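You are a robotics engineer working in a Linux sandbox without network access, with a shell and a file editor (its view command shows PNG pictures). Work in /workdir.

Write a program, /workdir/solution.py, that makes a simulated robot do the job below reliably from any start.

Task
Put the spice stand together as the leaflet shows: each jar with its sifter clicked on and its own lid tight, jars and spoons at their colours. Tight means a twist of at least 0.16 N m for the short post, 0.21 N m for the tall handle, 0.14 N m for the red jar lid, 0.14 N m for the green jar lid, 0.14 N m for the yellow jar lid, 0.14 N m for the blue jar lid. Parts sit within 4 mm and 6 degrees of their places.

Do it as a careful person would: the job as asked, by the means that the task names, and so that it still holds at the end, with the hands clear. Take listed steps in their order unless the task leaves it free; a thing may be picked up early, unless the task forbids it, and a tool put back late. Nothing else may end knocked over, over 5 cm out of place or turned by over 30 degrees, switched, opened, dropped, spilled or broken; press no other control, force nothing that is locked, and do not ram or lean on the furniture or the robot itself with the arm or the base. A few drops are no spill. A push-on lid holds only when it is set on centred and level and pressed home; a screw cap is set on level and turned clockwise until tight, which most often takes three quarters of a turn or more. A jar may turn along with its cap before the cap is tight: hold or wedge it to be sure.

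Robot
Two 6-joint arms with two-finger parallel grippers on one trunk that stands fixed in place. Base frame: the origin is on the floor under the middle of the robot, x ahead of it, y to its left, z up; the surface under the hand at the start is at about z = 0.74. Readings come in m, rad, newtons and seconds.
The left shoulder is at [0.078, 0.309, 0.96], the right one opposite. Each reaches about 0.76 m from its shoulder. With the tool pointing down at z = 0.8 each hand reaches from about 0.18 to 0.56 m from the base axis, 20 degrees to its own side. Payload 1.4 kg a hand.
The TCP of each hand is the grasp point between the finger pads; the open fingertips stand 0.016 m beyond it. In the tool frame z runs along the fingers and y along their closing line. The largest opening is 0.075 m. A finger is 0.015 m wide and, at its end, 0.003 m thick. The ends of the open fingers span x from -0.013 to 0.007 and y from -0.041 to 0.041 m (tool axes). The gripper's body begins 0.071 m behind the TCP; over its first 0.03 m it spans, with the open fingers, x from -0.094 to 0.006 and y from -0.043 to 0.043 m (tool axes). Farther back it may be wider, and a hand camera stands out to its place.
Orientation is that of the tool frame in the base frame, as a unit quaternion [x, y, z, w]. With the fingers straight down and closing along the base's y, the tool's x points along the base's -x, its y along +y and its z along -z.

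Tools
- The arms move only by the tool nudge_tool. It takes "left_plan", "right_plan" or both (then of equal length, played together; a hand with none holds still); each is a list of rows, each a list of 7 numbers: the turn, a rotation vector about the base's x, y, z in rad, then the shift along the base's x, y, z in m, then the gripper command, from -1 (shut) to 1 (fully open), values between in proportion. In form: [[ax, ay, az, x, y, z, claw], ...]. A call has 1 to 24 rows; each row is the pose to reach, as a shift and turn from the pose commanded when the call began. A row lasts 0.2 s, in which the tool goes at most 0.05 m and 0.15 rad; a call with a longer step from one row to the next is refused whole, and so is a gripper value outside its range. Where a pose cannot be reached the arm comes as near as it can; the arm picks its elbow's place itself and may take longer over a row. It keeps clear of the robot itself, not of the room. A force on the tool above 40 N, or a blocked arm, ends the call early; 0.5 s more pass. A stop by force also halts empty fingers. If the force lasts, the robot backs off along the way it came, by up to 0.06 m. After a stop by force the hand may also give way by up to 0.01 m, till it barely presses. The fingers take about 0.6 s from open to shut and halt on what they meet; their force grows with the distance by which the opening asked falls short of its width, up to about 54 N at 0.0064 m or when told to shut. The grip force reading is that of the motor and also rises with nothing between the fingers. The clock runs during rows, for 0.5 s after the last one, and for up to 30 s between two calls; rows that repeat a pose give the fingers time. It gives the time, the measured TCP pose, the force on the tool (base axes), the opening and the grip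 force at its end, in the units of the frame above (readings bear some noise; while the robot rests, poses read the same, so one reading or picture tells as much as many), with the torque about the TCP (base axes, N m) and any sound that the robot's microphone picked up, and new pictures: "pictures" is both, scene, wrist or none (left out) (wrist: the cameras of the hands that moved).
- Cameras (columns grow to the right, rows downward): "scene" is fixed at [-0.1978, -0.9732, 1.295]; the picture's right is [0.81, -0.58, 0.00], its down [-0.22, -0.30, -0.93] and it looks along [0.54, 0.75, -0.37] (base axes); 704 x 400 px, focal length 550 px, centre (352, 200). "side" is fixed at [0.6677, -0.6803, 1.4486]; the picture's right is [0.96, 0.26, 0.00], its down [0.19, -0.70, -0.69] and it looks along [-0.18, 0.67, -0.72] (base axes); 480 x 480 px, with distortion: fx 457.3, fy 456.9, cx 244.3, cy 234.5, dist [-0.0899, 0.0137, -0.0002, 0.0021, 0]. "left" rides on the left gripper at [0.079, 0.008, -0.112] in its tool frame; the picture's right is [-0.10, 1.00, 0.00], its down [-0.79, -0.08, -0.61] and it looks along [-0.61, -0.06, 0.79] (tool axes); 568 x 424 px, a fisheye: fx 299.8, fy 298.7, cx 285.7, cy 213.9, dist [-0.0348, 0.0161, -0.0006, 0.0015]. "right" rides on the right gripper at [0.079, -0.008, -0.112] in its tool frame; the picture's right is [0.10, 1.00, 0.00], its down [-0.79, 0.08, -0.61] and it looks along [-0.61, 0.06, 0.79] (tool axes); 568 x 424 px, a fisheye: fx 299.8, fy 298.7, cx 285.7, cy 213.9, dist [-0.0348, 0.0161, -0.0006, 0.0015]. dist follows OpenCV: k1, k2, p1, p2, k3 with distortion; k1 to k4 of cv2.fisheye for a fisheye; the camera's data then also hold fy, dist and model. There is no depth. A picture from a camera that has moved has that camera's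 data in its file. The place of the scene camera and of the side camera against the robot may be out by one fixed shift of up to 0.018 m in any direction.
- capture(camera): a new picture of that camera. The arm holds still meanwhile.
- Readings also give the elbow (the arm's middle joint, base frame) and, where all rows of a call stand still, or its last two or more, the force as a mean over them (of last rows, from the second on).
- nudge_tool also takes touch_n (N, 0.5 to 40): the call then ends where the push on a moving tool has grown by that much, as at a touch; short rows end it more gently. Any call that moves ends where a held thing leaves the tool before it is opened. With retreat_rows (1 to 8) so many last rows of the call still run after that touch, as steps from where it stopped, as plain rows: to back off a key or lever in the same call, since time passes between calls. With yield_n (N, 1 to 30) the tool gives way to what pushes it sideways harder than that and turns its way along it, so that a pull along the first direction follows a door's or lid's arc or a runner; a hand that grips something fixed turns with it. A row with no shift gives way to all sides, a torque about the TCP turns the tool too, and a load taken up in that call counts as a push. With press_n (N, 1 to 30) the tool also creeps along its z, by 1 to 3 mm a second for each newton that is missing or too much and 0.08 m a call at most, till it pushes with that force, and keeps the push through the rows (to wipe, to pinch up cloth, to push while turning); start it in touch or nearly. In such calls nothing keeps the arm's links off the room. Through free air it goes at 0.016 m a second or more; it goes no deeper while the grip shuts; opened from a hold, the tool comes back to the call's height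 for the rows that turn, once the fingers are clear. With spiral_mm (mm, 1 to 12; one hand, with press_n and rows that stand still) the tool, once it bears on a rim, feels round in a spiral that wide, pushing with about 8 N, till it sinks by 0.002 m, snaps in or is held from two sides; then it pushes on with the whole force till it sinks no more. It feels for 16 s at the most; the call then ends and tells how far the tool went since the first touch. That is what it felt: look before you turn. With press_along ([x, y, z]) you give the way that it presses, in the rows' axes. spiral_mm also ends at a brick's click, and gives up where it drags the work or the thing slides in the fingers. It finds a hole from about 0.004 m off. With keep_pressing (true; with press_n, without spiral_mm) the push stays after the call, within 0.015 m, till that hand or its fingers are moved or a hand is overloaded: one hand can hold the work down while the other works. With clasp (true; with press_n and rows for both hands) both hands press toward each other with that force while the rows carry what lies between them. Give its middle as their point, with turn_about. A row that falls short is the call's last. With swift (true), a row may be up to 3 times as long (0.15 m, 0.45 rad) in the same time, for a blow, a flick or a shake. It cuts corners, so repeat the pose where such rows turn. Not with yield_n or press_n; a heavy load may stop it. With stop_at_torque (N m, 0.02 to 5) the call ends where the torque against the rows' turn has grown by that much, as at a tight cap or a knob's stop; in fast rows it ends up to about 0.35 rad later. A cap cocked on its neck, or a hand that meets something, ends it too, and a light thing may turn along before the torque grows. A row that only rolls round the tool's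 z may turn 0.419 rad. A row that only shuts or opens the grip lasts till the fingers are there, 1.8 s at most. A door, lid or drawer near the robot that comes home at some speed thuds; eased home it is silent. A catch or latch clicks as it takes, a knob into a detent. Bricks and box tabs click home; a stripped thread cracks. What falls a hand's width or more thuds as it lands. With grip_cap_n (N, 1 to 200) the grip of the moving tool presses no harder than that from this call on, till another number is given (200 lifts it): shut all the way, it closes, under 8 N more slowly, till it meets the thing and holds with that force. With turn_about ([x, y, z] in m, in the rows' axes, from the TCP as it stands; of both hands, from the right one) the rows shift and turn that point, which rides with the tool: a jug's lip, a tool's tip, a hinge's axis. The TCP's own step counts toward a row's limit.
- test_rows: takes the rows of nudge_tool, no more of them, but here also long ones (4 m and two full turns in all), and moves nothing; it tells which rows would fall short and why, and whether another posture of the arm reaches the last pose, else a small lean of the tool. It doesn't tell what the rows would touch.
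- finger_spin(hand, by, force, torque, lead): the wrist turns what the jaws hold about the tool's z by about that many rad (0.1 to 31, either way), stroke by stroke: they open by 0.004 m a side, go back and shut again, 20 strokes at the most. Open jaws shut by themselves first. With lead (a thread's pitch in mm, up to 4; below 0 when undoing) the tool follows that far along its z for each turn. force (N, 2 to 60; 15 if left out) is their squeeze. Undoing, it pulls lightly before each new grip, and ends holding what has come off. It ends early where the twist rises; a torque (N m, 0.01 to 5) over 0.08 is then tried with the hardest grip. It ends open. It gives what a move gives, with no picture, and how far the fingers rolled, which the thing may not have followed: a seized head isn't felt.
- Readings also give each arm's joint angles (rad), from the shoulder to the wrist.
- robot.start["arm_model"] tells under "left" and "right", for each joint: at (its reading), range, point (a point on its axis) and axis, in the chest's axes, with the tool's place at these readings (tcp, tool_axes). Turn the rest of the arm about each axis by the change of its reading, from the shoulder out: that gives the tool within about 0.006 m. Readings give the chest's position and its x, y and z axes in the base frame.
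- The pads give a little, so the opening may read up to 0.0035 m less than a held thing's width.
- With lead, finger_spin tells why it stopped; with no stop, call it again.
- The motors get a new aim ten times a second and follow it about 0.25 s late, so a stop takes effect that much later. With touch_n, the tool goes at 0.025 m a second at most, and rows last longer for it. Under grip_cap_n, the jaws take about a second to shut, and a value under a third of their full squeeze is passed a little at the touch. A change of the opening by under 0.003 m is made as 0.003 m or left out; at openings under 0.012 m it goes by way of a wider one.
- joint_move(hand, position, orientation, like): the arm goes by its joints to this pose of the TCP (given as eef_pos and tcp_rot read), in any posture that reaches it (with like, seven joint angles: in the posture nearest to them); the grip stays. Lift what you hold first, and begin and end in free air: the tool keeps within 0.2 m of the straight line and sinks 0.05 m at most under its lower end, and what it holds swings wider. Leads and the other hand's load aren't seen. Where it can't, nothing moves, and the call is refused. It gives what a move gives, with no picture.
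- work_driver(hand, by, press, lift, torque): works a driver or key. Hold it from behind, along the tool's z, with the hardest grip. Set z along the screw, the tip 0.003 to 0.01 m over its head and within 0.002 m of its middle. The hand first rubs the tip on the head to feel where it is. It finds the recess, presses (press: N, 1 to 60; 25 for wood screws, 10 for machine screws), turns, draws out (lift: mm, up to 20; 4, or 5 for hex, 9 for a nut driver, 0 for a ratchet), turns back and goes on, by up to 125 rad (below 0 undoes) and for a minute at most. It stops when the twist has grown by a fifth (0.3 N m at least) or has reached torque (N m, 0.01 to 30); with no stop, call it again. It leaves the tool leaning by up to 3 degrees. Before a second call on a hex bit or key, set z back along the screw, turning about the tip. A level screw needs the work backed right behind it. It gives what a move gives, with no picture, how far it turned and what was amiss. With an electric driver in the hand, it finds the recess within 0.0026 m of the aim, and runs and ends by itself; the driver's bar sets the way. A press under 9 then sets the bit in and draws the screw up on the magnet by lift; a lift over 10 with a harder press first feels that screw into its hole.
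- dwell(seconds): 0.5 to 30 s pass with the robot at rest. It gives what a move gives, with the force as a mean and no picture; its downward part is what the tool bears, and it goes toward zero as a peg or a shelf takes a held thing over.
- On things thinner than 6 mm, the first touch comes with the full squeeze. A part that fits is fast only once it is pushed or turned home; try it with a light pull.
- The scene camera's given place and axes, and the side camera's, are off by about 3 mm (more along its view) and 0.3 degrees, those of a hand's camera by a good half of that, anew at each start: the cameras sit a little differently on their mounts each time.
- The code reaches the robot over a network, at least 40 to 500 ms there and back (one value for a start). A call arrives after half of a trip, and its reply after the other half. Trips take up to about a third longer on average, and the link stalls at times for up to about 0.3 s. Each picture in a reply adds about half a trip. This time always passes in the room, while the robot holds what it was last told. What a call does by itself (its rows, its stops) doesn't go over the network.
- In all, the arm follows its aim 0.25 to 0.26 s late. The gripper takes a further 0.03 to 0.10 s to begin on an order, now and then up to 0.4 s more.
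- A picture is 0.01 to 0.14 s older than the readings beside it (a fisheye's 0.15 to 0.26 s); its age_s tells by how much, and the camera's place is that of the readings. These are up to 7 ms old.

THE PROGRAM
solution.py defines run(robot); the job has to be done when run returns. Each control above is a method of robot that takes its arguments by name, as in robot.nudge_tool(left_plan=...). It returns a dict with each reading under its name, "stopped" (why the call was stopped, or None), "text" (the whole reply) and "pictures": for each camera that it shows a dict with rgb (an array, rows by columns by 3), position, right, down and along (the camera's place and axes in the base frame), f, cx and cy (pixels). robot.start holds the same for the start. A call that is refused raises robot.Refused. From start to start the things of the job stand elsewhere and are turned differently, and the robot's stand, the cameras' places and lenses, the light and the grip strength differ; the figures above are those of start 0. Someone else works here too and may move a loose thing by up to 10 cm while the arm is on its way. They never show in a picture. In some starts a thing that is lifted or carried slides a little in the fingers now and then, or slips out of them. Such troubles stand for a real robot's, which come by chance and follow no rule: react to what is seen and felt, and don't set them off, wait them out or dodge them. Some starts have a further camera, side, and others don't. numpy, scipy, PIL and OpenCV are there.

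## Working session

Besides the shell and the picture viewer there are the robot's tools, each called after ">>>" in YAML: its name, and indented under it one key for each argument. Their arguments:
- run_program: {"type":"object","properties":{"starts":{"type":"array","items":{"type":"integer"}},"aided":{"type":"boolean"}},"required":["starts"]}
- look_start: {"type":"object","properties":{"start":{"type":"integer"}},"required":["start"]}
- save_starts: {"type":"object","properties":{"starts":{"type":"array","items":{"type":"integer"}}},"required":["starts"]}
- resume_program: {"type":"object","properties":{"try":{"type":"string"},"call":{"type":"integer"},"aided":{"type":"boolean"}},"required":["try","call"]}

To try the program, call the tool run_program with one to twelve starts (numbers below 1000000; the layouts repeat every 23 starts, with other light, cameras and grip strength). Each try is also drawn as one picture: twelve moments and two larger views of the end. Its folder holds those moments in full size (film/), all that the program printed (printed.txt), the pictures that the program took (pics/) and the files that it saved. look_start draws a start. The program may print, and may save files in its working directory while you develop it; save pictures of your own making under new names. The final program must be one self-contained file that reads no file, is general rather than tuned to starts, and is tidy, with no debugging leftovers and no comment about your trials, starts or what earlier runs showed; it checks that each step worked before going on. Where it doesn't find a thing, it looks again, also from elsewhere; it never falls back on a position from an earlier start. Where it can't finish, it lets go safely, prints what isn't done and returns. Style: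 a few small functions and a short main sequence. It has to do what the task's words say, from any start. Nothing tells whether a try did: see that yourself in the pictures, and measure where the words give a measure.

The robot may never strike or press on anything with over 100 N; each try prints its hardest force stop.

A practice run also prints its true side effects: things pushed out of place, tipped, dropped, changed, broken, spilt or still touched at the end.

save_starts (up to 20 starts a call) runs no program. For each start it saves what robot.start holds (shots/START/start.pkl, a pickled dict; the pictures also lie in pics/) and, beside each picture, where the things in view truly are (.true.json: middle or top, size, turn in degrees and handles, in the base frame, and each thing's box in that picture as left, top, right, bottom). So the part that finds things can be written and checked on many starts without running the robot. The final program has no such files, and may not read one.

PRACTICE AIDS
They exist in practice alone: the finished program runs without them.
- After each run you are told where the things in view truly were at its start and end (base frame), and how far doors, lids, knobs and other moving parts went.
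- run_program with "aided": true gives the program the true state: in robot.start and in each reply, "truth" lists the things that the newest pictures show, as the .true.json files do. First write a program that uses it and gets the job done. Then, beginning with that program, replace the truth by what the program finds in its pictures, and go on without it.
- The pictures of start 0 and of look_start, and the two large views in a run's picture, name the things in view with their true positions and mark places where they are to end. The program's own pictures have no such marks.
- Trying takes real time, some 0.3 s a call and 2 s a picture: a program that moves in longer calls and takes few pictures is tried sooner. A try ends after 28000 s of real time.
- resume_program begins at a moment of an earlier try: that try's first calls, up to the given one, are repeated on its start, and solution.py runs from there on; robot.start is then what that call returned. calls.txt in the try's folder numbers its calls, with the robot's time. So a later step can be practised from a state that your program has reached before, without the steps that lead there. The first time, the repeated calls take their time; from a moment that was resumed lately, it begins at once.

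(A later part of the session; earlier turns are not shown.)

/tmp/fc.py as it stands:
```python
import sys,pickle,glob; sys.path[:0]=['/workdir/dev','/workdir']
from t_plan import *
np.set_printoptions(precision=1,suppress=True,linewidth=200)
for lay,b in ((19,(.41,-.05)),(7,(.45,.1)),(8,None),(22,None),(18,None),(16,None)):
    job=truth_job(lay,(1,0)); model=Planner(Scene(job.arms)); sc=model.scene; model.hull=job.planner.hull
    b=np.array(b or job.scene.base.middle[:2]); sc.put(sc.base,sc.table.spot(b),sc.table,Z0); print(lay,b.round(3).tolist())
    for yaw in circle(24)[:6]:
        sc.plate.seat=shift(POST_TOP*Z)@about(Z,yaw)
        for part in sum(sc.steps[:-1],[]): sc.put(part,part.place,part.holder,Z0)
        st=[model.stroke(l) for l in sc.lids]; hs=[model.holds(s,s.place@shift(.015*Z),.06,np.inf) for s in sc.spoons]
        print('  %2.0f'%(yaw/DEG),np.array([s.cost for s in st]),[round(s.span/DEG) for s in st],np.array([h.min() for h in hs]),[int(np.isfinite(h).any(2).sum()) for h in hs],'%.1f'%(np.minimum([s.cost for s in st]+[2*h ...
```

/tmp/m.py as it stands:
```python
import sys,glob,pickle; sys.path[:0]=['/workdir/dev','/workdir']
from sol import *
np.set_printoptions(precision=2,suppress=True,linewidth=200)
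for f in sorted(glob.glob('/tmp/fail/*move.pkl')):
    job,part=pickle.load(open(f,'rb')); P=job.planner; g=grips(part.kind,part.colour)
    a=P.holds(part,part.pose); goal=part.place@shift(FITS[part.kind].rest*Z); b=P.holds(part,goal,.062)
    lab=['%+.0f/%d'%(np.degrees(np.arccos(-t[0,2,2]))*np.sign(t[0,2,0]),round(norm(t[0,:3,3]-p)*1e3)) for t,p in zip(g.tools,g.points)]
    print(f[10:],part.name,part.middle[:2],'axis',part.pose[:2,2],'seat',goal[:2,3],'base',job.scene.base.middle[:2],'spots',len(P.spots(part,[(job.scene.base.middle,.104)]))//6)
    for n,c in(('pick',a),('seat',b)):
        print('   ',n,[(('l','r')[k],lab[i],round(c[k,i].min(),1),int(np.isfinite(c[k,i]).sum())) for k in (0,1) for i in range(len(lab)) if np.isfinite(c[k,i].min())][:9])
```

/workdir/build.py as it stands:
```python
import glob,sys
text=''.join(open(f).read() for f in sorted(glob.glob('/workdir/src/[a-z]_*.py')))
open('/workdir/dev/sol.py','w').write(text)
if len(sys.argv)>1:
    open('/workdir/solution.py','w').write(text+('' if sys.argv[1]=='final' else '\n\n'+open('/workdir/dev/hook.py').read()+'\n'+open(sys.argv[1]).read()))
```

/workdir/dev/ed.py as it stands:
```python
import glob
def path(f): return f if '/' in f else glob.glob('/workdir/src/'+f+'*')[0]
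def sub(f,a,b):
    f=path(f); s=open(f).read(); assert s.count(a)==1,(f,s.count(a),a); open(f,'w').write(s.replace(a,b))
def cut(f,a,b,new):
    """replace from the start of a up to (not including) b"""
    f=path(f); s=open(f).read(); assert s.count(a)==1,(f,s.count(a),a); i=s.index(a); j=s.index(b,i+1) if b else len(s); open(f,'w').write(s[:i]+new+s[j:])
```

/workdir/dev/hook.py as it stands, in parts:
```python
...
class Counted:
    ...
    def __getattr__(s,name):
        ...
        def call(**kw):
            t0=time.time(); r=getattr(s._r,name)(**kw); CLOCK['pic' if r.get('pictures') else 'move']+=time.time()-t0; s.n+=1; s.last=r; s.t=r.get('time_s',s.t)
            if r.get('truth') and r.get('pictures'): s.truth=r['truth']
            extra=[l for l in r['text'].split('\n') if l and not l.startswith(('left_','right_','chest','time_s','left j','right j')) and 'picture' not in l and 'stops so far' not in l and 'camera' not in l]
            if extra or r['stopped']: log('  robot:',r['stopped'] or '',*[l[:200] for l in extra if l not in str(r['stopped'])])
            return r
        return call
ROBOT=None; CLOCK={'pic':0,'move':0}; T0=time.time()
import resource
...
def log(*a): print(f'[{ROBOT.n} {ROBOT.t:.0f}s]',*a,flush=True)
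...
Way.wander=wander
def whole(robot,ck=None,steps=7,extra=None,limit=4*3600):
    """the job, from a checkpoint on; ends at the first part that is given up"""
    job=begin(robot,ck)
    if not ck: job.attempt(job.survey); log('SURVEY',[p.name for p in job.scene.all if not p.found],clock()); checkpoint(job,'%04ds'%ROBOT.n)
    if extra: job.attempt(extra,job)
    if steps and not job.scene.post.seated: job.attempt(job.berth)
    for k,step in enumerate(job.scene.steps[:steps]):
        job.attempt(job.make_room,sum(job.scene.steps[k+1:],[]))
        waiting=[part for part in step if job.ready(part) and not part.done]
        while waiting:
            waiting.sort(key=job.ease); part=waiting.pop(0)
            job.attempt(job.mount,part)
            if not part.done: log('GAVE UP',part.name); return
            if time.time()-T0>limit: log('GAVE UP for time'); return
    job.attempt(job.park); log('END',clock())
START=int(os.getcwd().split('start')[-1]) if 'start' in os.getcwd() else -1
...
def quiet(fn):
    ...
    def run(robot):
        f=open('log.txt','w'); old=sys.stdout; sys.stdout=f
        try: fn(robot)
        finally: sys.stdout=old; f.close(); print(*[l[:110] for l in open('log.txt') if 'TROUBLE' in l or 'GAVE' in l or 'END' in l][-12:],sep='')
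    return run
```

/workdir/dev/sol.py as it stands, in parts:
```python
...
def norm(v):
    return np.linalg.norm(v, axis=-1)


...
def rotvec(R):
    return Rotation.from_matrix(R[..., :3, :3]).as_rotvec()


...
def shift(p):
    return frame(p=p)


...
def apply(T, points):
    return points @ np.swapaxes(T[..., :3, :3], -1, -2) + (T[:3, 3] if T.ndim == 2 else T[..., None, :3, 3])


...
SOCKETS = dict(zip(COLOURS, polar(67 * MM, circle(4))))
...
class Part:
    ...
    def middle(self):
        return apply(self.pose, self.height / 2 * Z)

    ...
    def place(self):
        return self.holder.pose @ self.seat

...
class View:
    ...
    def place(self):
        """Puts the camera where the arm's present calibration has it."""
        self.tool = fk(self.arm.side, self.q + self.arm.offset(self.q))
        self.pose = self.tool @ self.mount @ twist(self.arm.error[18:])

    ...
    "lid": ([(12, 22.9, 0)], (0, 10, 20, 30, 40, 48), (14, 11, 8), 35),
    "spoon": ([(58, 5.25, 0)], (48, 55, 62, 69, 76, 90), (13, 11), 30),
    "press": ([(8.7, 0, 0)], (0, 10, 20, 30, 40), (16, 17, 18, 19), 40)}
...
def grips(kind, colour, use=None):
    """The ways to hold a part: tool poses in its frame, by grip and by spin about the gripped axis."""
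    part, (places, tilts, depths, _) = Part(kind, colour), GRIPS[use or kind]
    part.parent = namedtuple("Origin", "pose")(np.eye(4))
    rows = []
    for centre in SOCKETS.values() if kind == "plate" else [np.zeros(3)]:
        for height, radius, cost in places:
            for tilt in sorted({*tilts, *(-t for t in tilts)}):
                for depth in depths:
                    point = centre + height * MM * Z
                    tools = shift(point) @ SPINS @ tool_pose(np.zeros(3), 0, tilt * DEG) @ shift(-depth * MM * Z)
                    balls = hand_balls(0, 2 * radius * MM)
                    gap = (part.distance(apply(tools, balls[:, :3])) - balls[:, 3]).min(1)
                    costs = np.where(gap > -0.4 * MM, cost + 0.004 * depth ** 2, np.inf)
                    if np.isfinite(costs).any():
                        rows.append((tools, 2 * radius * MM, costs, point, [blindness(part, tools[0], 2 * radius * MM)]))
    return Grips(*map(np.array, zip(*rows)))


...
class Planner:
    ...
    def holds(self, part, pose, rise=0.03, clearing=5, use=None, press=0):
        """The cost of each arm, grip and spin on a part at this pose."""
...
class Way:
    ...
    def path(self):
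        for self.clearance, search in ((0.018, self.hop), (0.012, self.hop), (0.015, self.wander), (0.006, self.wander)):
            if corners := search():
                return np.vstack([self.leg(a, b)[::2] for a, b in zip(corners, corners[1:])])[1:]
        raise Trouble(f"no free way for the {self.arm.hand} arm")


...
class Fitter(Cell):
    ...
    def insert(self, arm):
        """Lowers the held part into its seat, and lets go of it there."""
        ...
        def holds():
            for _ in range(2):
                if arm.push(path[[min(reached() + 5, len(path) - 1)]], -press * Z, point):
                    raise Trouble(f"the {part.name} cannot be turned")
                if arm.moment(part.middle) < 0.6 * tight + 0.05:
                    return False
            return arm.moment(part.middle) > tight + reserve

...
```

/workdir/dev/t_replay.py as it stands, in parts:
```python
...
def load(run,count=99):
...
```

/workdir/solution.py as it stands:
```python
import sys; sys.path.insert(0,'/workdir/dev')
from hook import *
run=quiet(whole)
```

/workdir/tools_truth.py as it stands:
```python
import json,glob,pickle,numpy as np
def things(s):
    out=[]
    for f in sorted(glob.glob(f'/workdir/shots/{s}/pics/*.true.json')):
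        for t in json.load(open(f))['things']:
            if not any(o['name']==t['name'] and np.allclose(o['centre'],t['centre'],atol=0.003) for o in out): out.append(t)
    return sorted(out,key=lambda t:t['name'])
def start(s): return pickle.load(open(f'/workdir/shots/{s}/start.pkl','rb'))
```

```bash
cd /workdir && python3 /tmp/m.py; cat > /tmp/l19.py <<'E'
import sys,pickle,glob; sys.path[:0]=['/workdir/dev','/workdir']
from t_plan import *
np.set_printoptions(precision=3,suppress=True,linewidth=200)
for f in sorted(glob.glob('/tmp/fail/*move.pkl')):
  job,part=pickle.load(open(f,'rb')); P=job.planner; sc=job.scene
  print(f,[(s.name,s.seated,s.middle[:2].round(2).tolist()) for s in sc.spoons],'plate yaw',np.degrees(rotvec(sc.plate.pose)[2]))
  for o in sc.known:
    if o is part: continue
    o.lost=True; h=P.holds(part,part.place@shift(.015*Z),.062); h0=P.holds(part,part.pose); o.lost=False
    print(o.name,np.isfinite(h0).sum(),np.isfinite(h).sum(),end=' | ')
  print()
E
python3 /tmp/l19.py
```

```text
19_0_move.pkl blue spoon [0.3  0.18] axis [ 0.63 -0.78] seat [ 0.35 -0.08] base [ 0.41 -0.05] spots 5
    pick [('l', '-69/13', np.float64(0.5), 1), ('l', '-76/13', np.float64(0.4), 1), ('l', '-90/13', np.float64(0.3), 3), ('l', '-90/11', np.float64(0.4), 1), ('r', '+90/13', np.float64(1.1), 1), ('r', '+76/13', np.float64(1.3), 1), ('r', '+69/13', np.float64(0.9), 1), ('r', '+62/13', np.float64(0.7), 1), ('r', '-69/13', np.float64(0.7), 1)]
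    seat [('l', '-48/13', np.float64(1.4), 1), ('l', '-48/11', np.float64(1.4), 1), ('r', '+55/13', np.float64(1.8), 1), ('r', '+55/11', np.float64(1.9), 1), ('r', '+48/13', np.float64(1.4), 3), ('r', '+48/11', np.float64(1.4), 3), ('r', '-48/13', np.float64(1.1), 6), ('r', '-48/11', np.float64(1.1), 6), ('r', '-55/13', np.float64(1.2), 4)]
5_0_move.pkl blue spoon [0.32 0.17] axis [ 0.71 -0.71] seat [ 0.35 -0.08] base [ 0.41 -0.05] spots 5
    pick [('l', '-69/13', np.float64(0.5), 1), ('l', '-76/13', np.float64(0.4), 1), ('l', '-90/13', np.float64(0.3), 3), ('l', '-90/11', np.float64(0.4), 1), ('r', '+90/13', np.float64(1.1), 1), ('r', '+69/13', np.float64(1.4), 1), ('r', '+62/13', np.float64(1.3), 1), ('r', '-69/13', np.float64(1.1), 1), ('r', '-76/13', np.float64(1.0), 1)]
    seat [('r', '+55/13', np.float64(2.4), 1), ('r', '+55/11', np.float64(1.3), 2), ('r', '+48/13', np.float64(1.4), 2), ('r', '+48/11', np.float64(1.4), 2), ('r', '-48/13', np.float64(1.1), 6), ('r', '-48/11', np.float64(1.1), 6), ('r', '-55/13', np.float64(1.2), 4), ('r', '-55/11', np.float64(1.2), 4), ('r', '-62/13', np.float64(1.3), 4)]
/tmp/fail/19_0_move.pkl [('green spoon', False, [0.25, 0.1]), ('yellow spoon', True, [0.38, 0.01]), ('blue spoon', False, [0.3, 0.18]), ('red spoon', False, [0.22, 0.02])] plate yaw 30.000000000375003
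base 15 133 | plate 15 103 | green lid 15 38 | yellow lid 15 40 | blue lid 15 39 | red lid 15 38 | green jar 15 38 | yellow jar 15 76 | blue jar 15 56 | red jar 15 38 | green spoon 15 38 | yellow spoon 15 38 | red spoon 15 38 | sifter 15 38 | sifter 15 38 | sifter 15 38 | sifter 15 38 | handle 15 38 | post 15 129 | 
/tmp/fail/5_0_move.pkl [('green spoon', False, [0.23, 0.1]), ('yellow spoon', True, [0.38, 0.01]), ('blue spoon', False, [0.32, 0.17]), ('red spoon', False, [0.59, -0.16])] plate yaw 27.270422049851923
base 14 132 | plate 14 102 | green lid 14 35 | yellow lid 14 36 | blue lid 14 36 | red lid 14 35 | green jar 14 35 | yellow jar 14 71 | blue jar 14 54 | red jar 14 35 | green spoon 14 35 | yellow spoon 14 35 | red spoon 14 35 | sifter 14 35 | sifter 14 35 | sifter 14 35 | sifter 14 35 | handle 14 35 | post 14 129 | 
```

```bash
cd /workdir && cat > /tmp/l19.py <<'E'
import sys,pickle,glob; sys.path[:0]=['/workdir/dev','/workdir']
from t_plan import *
np.set_printoptions(precision=2,suppress=True,linewidth=200)
for f in sorted(glob.glob('/tmp/fail/*move.pkl')):
  job,part=pickle.load(open(f,'rb')); P=job.planner; sc=job.scene; g=grips(part.kind,part.colour)
  lab=np.array(['%+.0f/%d'%(np.degrees(np.arccos(-t[0,2,2]))*np.sign(t[0,2,0]),round(norm(t[0,:3,3]-p)*1e3)) for t,p in zip(g.tools,g.points)])
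  show=lambda c:' '.join('lr'[k]+':'+','.join(l for l in lab[np.isfinite(c[k]).any(1)]) for k in (0,1))
  print(lab,g.blind.T)
  print('seat',show(P.holds(part,part.place@shift(.015*Z),.062))); print('pick',show(P.holds(part,part.pose)))
  spots=P.spots(part,[(sc.base.middle,.104)],12,12); any_=np.inf; from collections import Counter; cnt=Counter()
  for s in spots:
    h=P.holds(part,s); any_=np.minimum(any_,h); cnt.update(lab[np.isfinite(h[1]).any(1)].tolist())
  print(len(spots),cnt); print(sorted({tuple(apply(s,.048*Z)[:2].round(2).tolist()) for s in spots}))
E
python3 /tmp/l19.py
```

```text
['+90/13' '+90/11' '+76/13' '+76/11' '+69/13' '+69/11' '+62/13' '+62/11' '+55/13' '+55/11' '+48/13' '+48/11' '-48/13' '-48/11' '-55/13' '-55/11' '-62/13' '-62/11' '-69/13' '-69/11' '-76/13' '-76/11'
 '-90/13' '-90/11'] [[2.17 2.17 2.17 2.17 2.17 2.17 2.17 1.69 2.17 2.17 2.17 2.17 0.   0.   0.   0.   0.   0.   0.   0.   0.   0.   0.   0.  ]]
seat l:-48/13,-48/11 r:+55/13,+55/11,+48/13,+48/11,-48/13,-48/11,-55/13,-55/11,-62/13,-62/11
pick l:-69/13,-76/13,-90/13,-90/11 r:+90/13,+76/13,+69/13,+62/13,-69/13,-76/13,-90/13,-90/11
144 Counter({'+90/13': 49, '-90/13': 44, '+69/13': 38, '+90/11': 36, '+62/13': 36, '+76/13': 34, '-90/11': 29, '-76/13': 14, '-69/13': 9})
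[(0.26, 0.03), (0.28, -0.02), (0.28, -0.01), (0.31, 0.09), (0.31, 0.11), (0.32, 0.05), (0.32, 0.06), (0.34, -0.15), (0.34, 0.1), (0.37, 0.08), (0.39, -0.2), (0.39, -0.17), (0.4, 0.09), (0.44, -0.22), (0.44, -0.2), (0.45, -0.18), (0.46, -0.19), (0.47, -0.22), (0.47, 0.08), (0.47, 0.1), (0.48, -0.2), (0.48, 0.1), (0.5, -0.23), (0.5, -0.22), (0.5, 0.06), (0.5, 0.08), (0.51, -0.2), (0.51, -0.12), (0.52, -0.18), (0.53, -0.24), (0.53, -0.21), (0.53, -0.14), (0.53, 0.12), (0.54, -0.25), (0.54, -0.19), (0.54, 0.1), (0.55, -0.25), (0.56, -0.19), (0.56, -0.14), (0.56, 0.05), (0.56, 0.07), (0.56, 0.09), (0.56, 0.13), (0.57, -0.19), (0.57, -0.15), (0.57, 0.07), (0.58, -0.21), (0.58, -0.16), (0.58, -0.04), (0.58, 0.06), (0.58, 0.07), (0.58, 0.13), (0.59, -0.1), (0.59, -0.08), (0.6, -0.19), (0.6, -0.14), (0.6, -0.1), (0.6, -0.02), (0.6, 0.02), (0.6, 0.04), (0.6, 0.1), (0.61, 0.02), (0.62, -0.13), (0.62, -0.09), (0.63, -0.16), (0.63, -0.08), (0.63, -0.02), (0.64, -0.06)]
['+90/13' '+90/11' '+76/13' '+76/11' '+69/13' '+69/11' '+62/13' '+62/11' '+55/13' '+55/11' '+48/13' '+48/11' '-48/13' '-48/11' '-55/13' '-55/11' '-62/13' '-62/11' '-69/13' '-69/11' '-76/13' '-76/11'
 '-90/13' '-90/11'] [[2.17 2.17 2.17 2.17 2.17 2.17 2.17 1.69 2.17 2.17 2.17 2.17 0.   0.   0.   0.   0.   0.   0.   0.   0.   0.   0.   0.  ]]
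seat l: r:+55/13,+55/11,+48/13,+48/11,-48/13,-48/11,-55/13,-55/11,-62/13,-62/11
pick l:-69/13,-76/13,-90/13,-90/11 r:+90/13,+69/13,+62/13,-69/13,-76/13,-90/13,-90/11
140 Counter({'+90/13': 41, '+76/13': 40, '+90/11': 37, '+69/13': 37, '-90/13': 36, '+62/13': 33, '-90/11': 30, '-76/13': 14, '-69/13': 9})
[(0.25, 0.02), (0.26, 0.04), (0.26, 0.18), (0.27, -0.02), (0.27, 0.04), (0.28, 0.01), (0.28, 0.14), (0.28, 0.15), (0.29, -0.1), (0.3, 0.05), (0.3, 0.09), (0.3, 0.12), (0.31, 0.07), (0.34, -0.16), (0.34, 0.1), (0.36, 0.07), (0.36, 0.08), (0.37, -0.16), (0.39, -0.2), (0.4, 0.1), (0.41, -0.17), (0.42, -0.2), (0.44, -0.21), (0.45, -0.22), (0.46, -0.2), (0.47, 0.08), (0.47, 0.1), (0.48, -0.22), (0.48, -0.2), (0.5, -0.24), (0.5, -0.2), (0.5, 0.06), (0.5, 0.08), (0.51, -0.22), (0.51, -0.21), (0.51, -0.15), (0.52, 0.12), (0.53, -0.15), (0.53, -0.14), (0.53, 0.1), (0.54, -0.24), (0.54, 0.1), (0.55, -0.05), (0.55, 0.07), (0.56, -0.25), (0.56, -0.1), (0.56, -0.08), (0.56, 0.05), (0.56, 0.07), (0.56, 0.13), (0.57, -0.25), (0.57, 0.05), (0.57, 0.11), (0.58, -0.02), (0.58, 0.01), (0.58, 0.02), (0.59, 0.0), (0.59, 0.02), (0.6, -0.04), (0.61, -0.05), (0.62, -0.22), (0.62, -0.04), (0.63, -0.04), (0.63, -0.02), (0.64, -0.18), (0.65, -0.16), (0.66, -0.12)]
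```

```bash
cd /workdir && python3 - <<'E'
import sys; sys.path.insert(0,'dev')
from ed import *
sub('f_','''    rows = []
    for centre in SOCKETS''','''    tilts = {*tilts, *(-t for t in tilts if kind != "spoon" or t > 65)}     # the fingers' backs would meet the bowl
    rows = []
    for centre in SOCKETS''')
sub('f_','for tilt in sorted({*tilts, *(-t for t in tilts)}):','for tilt in sorted(tilts):')
sub('f_','(48, 55, 62, 69, 76, 90), (13, 11), 30)','(48, 55, 62, 69, 76, 90), (15, 13, 11), 30)')
E
python3 build.py; python3 /tmp/l19.py | grep -v '^\[(' | cut -c1-600; python3 /tmp/fc.py
```

```text
['+90/15' '+90/13' '+90/11' '+76/15' '+76/13' '+76/11' '+69/15' '+69/13' '+69/11' '-48/15' '-48/13' '-48/11' '-55/15' '-55/13' '-55/11' '-62/15' '-62/13' '-62/11' '-69/15' '-69/13' '-69/11' '-76/15'
 '-76/13' '-76/11' '-90/15' '-90/13' '-90/11'] [[2.17 2.17 2.17 2.17 2.17 2.17 1.69 2.17 2.17 0.   0.   0.   0.   0.   0.   0.   0.   0.   0.   0.   0.   0.   0.   0.   0.   0.   0.  ]]
seat l:-48/15,-48/13,-48/11 r:-48/15,-48/13,-48/11,-55/15,-55/13,-55/11,-62/15,-62/13,-62/11
pick l:-69/15,-69/13,-76/15,-76/13,-90/15,-90/13,-90/11 r:+90/15,+90/13,+76/15,+76/13,+69/15,+69/13,-69/15,-69/13,-76/15,-76/13,-90/15,-90/13,-90/11
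144 Counter({'+90/15': 59, '-90/15': 55, '+76/15': 52, '+69/15': 50, '+90/13': 49, '-90/13': 44, '+69/13': 38, '+90/11': 36, '+76/13': 34, '-90/11': 29, '-76/15': 22, '-69/15': 16, '-76/13': 14, '-69/13': 9})
['+90/15' '+90/13' '+90/11' '+76/15' '+76/13' '+76/11' '+69/15' '+69/13' '+69/11' '-48/15' '-48/13' '-48/11' '-55/15' '-55/13' '-55/11' '-62/15' '-62/13' '-62/11' '-69/15' '-69/13' '-69/11' '-76/15'
 '-76/13' '-76/11' '-90/15' '-90/13' '-90/11'] [[2.17 2.17 2.17 2.17 2.17 2.17 1.69 2.17 2.17 0.   0.   0.   0.   0.   0.   0.   0.   0.   0.   0.   0.   0.   0.   0.   0.   0.   0.  ]]
seat l: r:-48/15,-48/13,-48/11,-55/15,-55/13,-55/11,-62/15,-62/13,-62/11
pick l:-69/15,-69/13,-76/15,-76/13,-90/15,-90/13,-90/11 r:+90/15,+90/13,+76/15,+69/15,+69/13,-69/15,-69/13,-76/15,-76/13,-90/15,-90/13,-90/11
140 Counter({'+90/15': 52, '+76/15': 47, '+69/15': 46, '-90/15': 45, '+90/13': 41, '+76/13': 40, '+90/11': 37, '+69/13': 37, '-90/13': 36, '-90/11': 30, '-76/15': 22, '-69/15': 15, '-76/13': 14, '-69/13': 9})
19 [0.41, -0.05]
   0 [5.4 6.2 7.7 5.9] [90, 75, 60, 90] [inf 1.4 1.1 inf] [0, 13, 24, 0] 130.2
  15 [5.6 6.7 7.7 5.8] [90, 60, 60, 90] [1.6 1.4 1.1 1.7] [7, 11, 24, 3] 37.4
  30 [5.7 8.1 7.6 5.8] [90, 45, 60, 90] [1.4 1.4 1.1 1.7] [9, 10, 12, 4] 38.4
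  45 [5.8 9.1 7.5 5.7] [90, 45, 60, 90] [1.4 1.4 1.1 1.5] [10, 8, 12, 6] 38.9
  60 [ 5.8 11.8  6.6  5.5] [90, 30, 75, 90] [1.4 1.4 1.1 1.7] [10, 5, 12, 6] 40.9
  75 [6.  9.3 5.9 5.3] [90, 45, 90, 90] [1.4 1.6 1.1 inf] [10, 5, 15, 0] 84.8
7 [0.45, 0.1]
   0 [6.  7.7 6.3 5.8] [90, 60, 75, 90] [inf 1.4 1.1 1.5] [0, 5, 30, 15] 83.8
  15 [6.4 7.7 6.  5.6] [75, 60, 90, 90] [inf 1.4 1.1 1.5] [0, 8, 24, 9] 83.7
  30 [6.3 7.7 6.2 5.7] [75, 60, 75, 90] [1.6 1.4 1.1 1.5] [4, 8, 24, 9] 37.3
  45 [6.8 7.7 6.  5.9] [60, 60, 90, 90] [1.6 1.4 1.1 1.5] [4, 7, 28, 9] 37.6
  60 [7.5 7.7 6.  6. ] [90, 60, 90, 90] [1.4 1.4 1.1 1.7] [4, 5, 32, 8] 38.3
  75 [7.5 7.3 5.9 6. ] [75, 60, 90, 90] [1.4 1.6 1.1 2.4] [7, 12, 41, 5] 39.9
8 [0.455, -0.075]
   0 [7.2 6.7 7.7 6.7] [60, 75, 60, 75] [inf 1.4 1.1 1.5] [0, 16, 30, 9] 86.2
  15 [7.3 7.1 7.7 6.7] [60, 60, 60, 75] [inf 1.4 1.1 1.5] [0, 18, 25, 9] 86.8
  30 [7.4 7.7 7.4 7.4] [60, 60, 75, 60] [1.5 1.4 1.1 1.5] [4, 13, 27, 9] 41.0
  45 [6.7 7.7 7.1 7.3] [75, 60, 60, 60] [1.4 1.4 1.1 1.6] [7, 8, 29, 8] 39.8
  60 [6.7 7.7 6.7 7.2] [75, 60, 75, 60] [1.4 1.4 1.1 1.7] [10, 5, 30, 6] 39.4
  75 [7.3 7.7 6.7 7.2] [60, 60, 75, 60] [1.4 1.4 1.1 inf] [10, 5, 21, 0] 86.7
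22 [0.375, -0.095]
   0 [4.7 5.4 7.7 4.9] [120, 75, 60, 90] [inf 1.4 1.4 1.5] [0, 8, 21, 9] 81.2
  15 [4.6 6.4 7.7 4.6] [120, 60, 60, 105] [1.6 1.4 1.1 1.5] [4, 8, 18, 9] 34.6
  30 [4.5 8.2 6.9 4.5] [120, 45, 60, 120] [1.4 1.4 1.1 1.5] [7, 8, 18, 9] 35.0
  45 [4.4 9.3 6.5 4.5] [120, 45, 75, 120] [1.4 1.4 1.1 1.7] [7, 5, 20, 8] 35.9
  60 [4.5 7.7 6.1 4.7] [105, 60, 75, 120] [1.4 1.4 1.1 1.7] [7, 5, 21, 4] 34.2
  75 [4.8 7.7 5.4 4.7] [90, 60, 75, 120] [1.4 1.4 1.1 inf] [7, 5, 21, 0] 80.5
18 [0.466, -0.08]
   0 [7.3 7.4 7.7 7.6] [60, 60, 60, 60] [inf 1.4 1.1 1.5] [0, 19, 30, 9] 88.0
  15 [7.5 7.3 6.8 7.7] [60, 60, 90, 60] [inf 1.4 1.1 1.5] [0, 18, 30, 9] 87.3
  30 [8.1 7.7 7.5 7.9] [60, 60, 90, 60] [1.5 1.4 1.1 1.5] [4, 18, 27, 7] 42.2
  45 [7.6 7.7 7.3 7.5] [60, 60, 60, 60] [1.4 1.4 1.1 1.7] [4, 11, 29, 6] 41.3
  60 [7.4 7.7 7.6 7.3] [75, 60, 60, 60] [1.4 1.4 1.1 1.7] [7, 5, 30, 4] 41.1
  75 [7.5 7.7 7.5 7.2] [60, 60, 60, 60] [1.4 1.4 1.1 inf] [10, 7, 24, 0] 87.7
16 [0.352, 0.017]
   0 [5.3 6.2 5.9 4.8] [90, 90, 75, 90] [inf 1.4 1.4 1.5] [0, 11, 6, 9] 80.7
  15 [5.5 7.4 5.1 4.8] [90, 60, 105, 90] [1.6 1.4 1.1 1.5] [4, 11, 12, 9] 34.2
  30 [5.6 9.2 5.1 5. ] [90, 45, 120, 90] [1.6 1.4 1.1 1.5] [9, 10, 15, 9] 36.1
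  45 [ 5.7 11.8  5.2  5.2] [90, 30, 90, 90] [1.4 1.4 1.1 1.5] [10, 8, 18, 9] 38.9
  60 [ 5.8 11.5  5.   5.2] [90, 30, 90, 120] [1.4 1.6 1.1 1.5] [10, 5, 20, 8] 38.7
  75 [6.  7.7 4.9 5.2] [90, 60, 90, 105] [1.4 2.8 1.1 1.7] [10, 2, 21, 6] 37.7
```

```bash
cd /workdir && python3 - <<'E'
import sys; sys.path.insert(0,'dev')
from ed import *
sub('f_','''    tilts = {*tilts, *(-t for t in tilts if kind != "spoon" or t > 65)}     # the fingers' backs would meet the bowl
''','''    tilts = {*(-t for t in tilts), *(t for t in tilts if kind != "spoon" or t > 65)}    # or the fingers meet its bowl
''')
E
python3 build.py; python3 /tmp/l19.py | grep -v '^\[(' | cut -c1-400 | sed -n '3,5p;8,10p'; python3 /tmp/fc.py
```

```text
seat l: r:+55/15,+55/13,+55/11,+48/15,+48/13,+48/11
pick l:-69/15,-69/13,-76/15,-76/13,-90/15,-90/13,-90/11 r:+90/15,+90/13,+76/15,+76/13,+69/15,+69/13,+62/15,+62/13,-69/15,-69/13,-76/15,-76/13,-90/15,-90/13,-90/11
144 Counter({'+90/15': 59, '-90/15': 55, '+76/15': 52, '+69/15': 50, '+90/13': 49, '+62/15': 48, '-90/13': 44, '+69/13': 38, '+90/11': 36, '+62/13': 36, '+76/13': 34, '-90/11': 29, '-76/15': 22, '+55/15': 20, '+48/15': 16, '-69/15': 16, '-76/13': 14, '-69/13': 9})
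seat l: r:+55/15,+55/13,+55/11,+48/15,+48/13,+48/11
pick l:-69/15,-69/13,-76/15,-76/13,-90/15,-90/13,-90/11 r:+90/15,+90/13,+76/15,+69/15,+69/13,+62/15,+62/13,+55/15,-69/15,-69/13,-76/15,-76/13,-90/15,-90/13,-90/11
140 Counter({'+90/15': 52, '+76/15': 47, '+69/15': 46, '-90/15': 45, '+62/15': 42, '+90/13': 41, '+76/13': 40, '+90/11': 37, '+69/13': 37, '-90/13': 36, '+62/13': 33, '-90/11': 30, '+55/15': 23, '-76/15': 22, '+48/15': 17, '-69/15': 15, '-76/13': 14, '-69/13': 9})
19 [0.41, -0.05]
   0 [5.4 6.2 7.7 5.9] [90, 75, 60, 90] [inf 1.2 1.4 1.3] [0, 30, 12, 9] 82.9
  15 [5.6 6.7 7.7 5.8] [90, 60, 60, 90] [1.3 1.2 1.5 1.3] [16, 26, 12, 12] 36.3
  30 [5.7 8.1 7.6 5.8] [90, 45, 60, 90] [1.2 1.2 1.4 1.3] [18, 25, 6, 13] 37.2
  45 [5.8 9.1 7.5 5.7] [90, 45, 60, 90] [1.2 1.2 1.2 1.3] [19, 23, 12, 15] 37.6
  60 [ 5.8 11.8  6.6  5.5] [90, 30, 75, 90] [1.2 1.2 1.2 1.4] [19, 11, 12, 15] 39.6
  75 [6.  9.3 5.9 5.3] [90, 45, 90, 90] [1.2 1.6 1.2 1.5] [19, 8, 12, 9] 37.5
7 [0.45, 0.1]
   0 [6.  7.7 6.3 5.8] [90, 60, 75, 90] [inf 1.2 1.2 1.3] [0, 14, 27, 33] 83.0
  15 [6.4 7.7 6.  5.6] [75, 60, 90, 90] [inf 1.2 1.2 1.3] [0, 17, 21, 23] 82.9
  30 [6.3 7.7 6.2 5.7] [75, 60, 75, 90] [1.3 1.2 1.2 1.3] [13, 17, 21, 18] 35.9
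  45 [6.8 7.7 6.  5.9] [60, 60, 90, 90] [1.2 1.2 1.2 1.5] [13, 16, 25, 18] 36.5
  60 [7.5 7.7 6.  6. ] [90, 60, 90, 90] [1.2 1.4 1.2 1.7] [13, 14, 32, 17] 37.8
  75 [7.5 7.3 5.9 6. ] [75, 60, 90, 90] [1.2 1.2 1.2 2.4] [16, 24, 41, 8] 38.7
8 [0.455, -0.075]
   0 [7.2 6.7 7.7 6.7] [60, 75, 60, 75] [inf 1.2 1.2 1.3] [0, 34, 27, 18] 85.5
  15 [7.3 7.1 7.7 6.7] [60, 60, 60, 75] [inf 1.2 1.2 1.3] [0, 36, 22, 18] 86.1
  30 [7.4 7.7 7.4 7.4] [60, 60, 75, 60] [1.5 1.2 1.2 1.3] [13, 31, 24, 18] 40.3
  45 [6.7 7.7 7.1 7.3] [75, 60, 60, 60] [1.4 1.2 1.2 1.3] [16, 23, 20, 17] 38.9
  60 [6.7 7.7 6.7 7.2] [75, 60, 75, 60] [1.3 1.2 1.2 1.4] [19, 17, 21, 15] 38.3
  75 [7.3 7.7 6.7 7.2] [60, 60, 75, 60] [1.2 1.2 1.2 inf] [19, 17, 21, 0] 85.9
22 [0.375, -0.095]
   0 [4.7 5.4 7.7 4.9] [120, 75, 60, 90] [inf 1.2 1.5 1.3] [0, 23, 6, 18] 80.6
  15 [4.6 6.4 7.7 4.6] [120, 60, 60, 105] [1.6 1.2 2.  1.3] [13, 21, 6, 18] 35.4
  30 [4.5 8.2 6.9 4.5] [120, 45, 60, 120] [1.4 1.4 1.3 1.3] [16, 20, 18, 18] 34.9
  45 [4.4 9.3 6.5 4.5] [120, 45, 75, 120] [1.4 1.4 1.2 1.3] [16, 9, 20, 17] 35.2
  60 [4.5 7.7 6.1 4.7] [105, 60, 75, 120] [1.4 1.4 1.2 1.4] [16, 5, 21, 13] 33.6
  75 [4.8 7.7 5.4 4.7] [90, 60, 75, 120] [1.2 1.4 1.2 1.5] [19, 5, 21, 9] 33.1
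18 [0.466, -0.08]
   0 [7.3 7.4 7.7 7.6] [60, 60, 60, 60] [inf 1.2 1.2 1.3] [0, 37, 27, 18] 87.2
  15 [7.5 7.3 6.8 7.7] [60, 60, 90, 60] [inf 1.2 1.2 1.3] [0, 36, 27, 18] 86.5
  30 [8.1 7.7 7.5 7.9] [60, 60, 90, 60] [1.5 1.2 1.3 1.3] [4, 36, 22, 16] 41.7
  45 [7.6 7.7 7.3 7.5] [60, 60, 60, 60] [1.4 1.2 1.2 1.3] [13, 29, 20, 15] 40.2
  60 [7.4 7.7 7.6 7.3] [75, 60, 60, 60] [1.4 1.2 1.2 1.4] [16, 17, 21, 13] 40.3
  75 [7.5 7.7 7.5 7.2] [60, 60, 60, 60] [1.2 1.2 1.2 inf] [19, 22, 24, 0] 86.9
16 [0.352, 0.017]
   0 [5.3 6.2 5.9 4.8] [90, 90, 75, 90] [2.2 1.2 inf 1.3] [8, 20, 0, 18] 81.4
  15 [5.5 7.4 5.1 4.8] [90, 60, 105, 90] [1.3 1.2 2.5 1.3] [13, 20, 3, 18] 35.4
  30 [5.6 9.2 5.1 5. ] [90, 45, 120, 90] [1.2 1.2 1.5 1.3] [18, 19, 6, 18] 35.2
  45 [ 5.7 11.8  5.2  5.2] [90, 30, 90, 90] [1.2 1.4 1.3 1.3] [19, 17, 18, 18] 38.2
  60 [ 5.8 11.5  5.   5.2] [90, 30, 90, 120] [1.2 1.6 1.2 1.3] [19, 5, 20, 17] 37.9
  75 [6.  7.7 4.9 5.2] [90, 60, 90, 105] [1.2 2.8 1.2 1.4] [19, 2, 21, 15] 36.9
```

```bash
cd /workdir && tail -2 runs/036_start10/log.txt; for s in 2 5 14; do grep MOUNT runs/039_start$s/log.txt | tail -1; tail -1 runs/039_start$s/log.txt; done; free -m; df -h /workdir | tail -1; du -sh runs
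```

```text
[2341 4529s] DONE blue spoon
[2343 4535s] END real 5952 cpu 136 pics 628 moves 5166 MB 223
[88 208s] MOUNT post real 198 cpu 28 pics 40 moves 92 MB 215
[282 640s] END real 538 cpu 42 pics 81 moves 374 MB 217
[167 351s] MOUNT post real 320 cpu 40 pics 63 moves 178 MB 215
[336 676s] END real 594 cpu 53 pics 93 moves 406 MB 228
[956 2163s] MOUNT post real 1602 cpu 132 pics 352 moves 1075 MB 234
[1210 2753s] END real 2164 cpu 145 pics 395 moves 1578 MB 234
               total        used        free      shared  buff/cache   available
Mem:            3984         334        3522          13         366        3649
Swap:              0           0           0
/dev/vda        252G  4.9G   77G   6% /
2.7G	runs
```

```bash
cd /workdir && python3 - <<'E'
import sys; sys.path.insert(0,'dev')
from ed import *
f='/workdir/dev/hook.py'
sub(f,"            if not part.done: log('GAVE UP',part.name); return\n            if time.time()-T0>limit: log('GAVE UP for time'); return\n","            if not part.done: log('GAVE UP',part.name)\n")
sub(f,"steps=7,extra=None,limit=4*3600):","steps=7,extra=None):")
sub(f,"            t0=time.time(); r=getattr","            if time.time()-T0>LIMIT: log('GAVE UP for time'); raise TimeoutError\n            t0=time.time(); r=getattr")
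sub(f,"ROBOT=None; CLOCK","LIMIT=3*3600; ROBOT=None; CLOCK")
sub(f,"        try: fn(robot)\n","        try: fn(robot)\n        except TimeoutError: pass\n")
E
cat solution.py; rm -rf src_040; cp -r src src_040
```

```text
import sys; sys.path.insert(0,'/workdir/dev')
from hook import *
run=quiet(whole)
```

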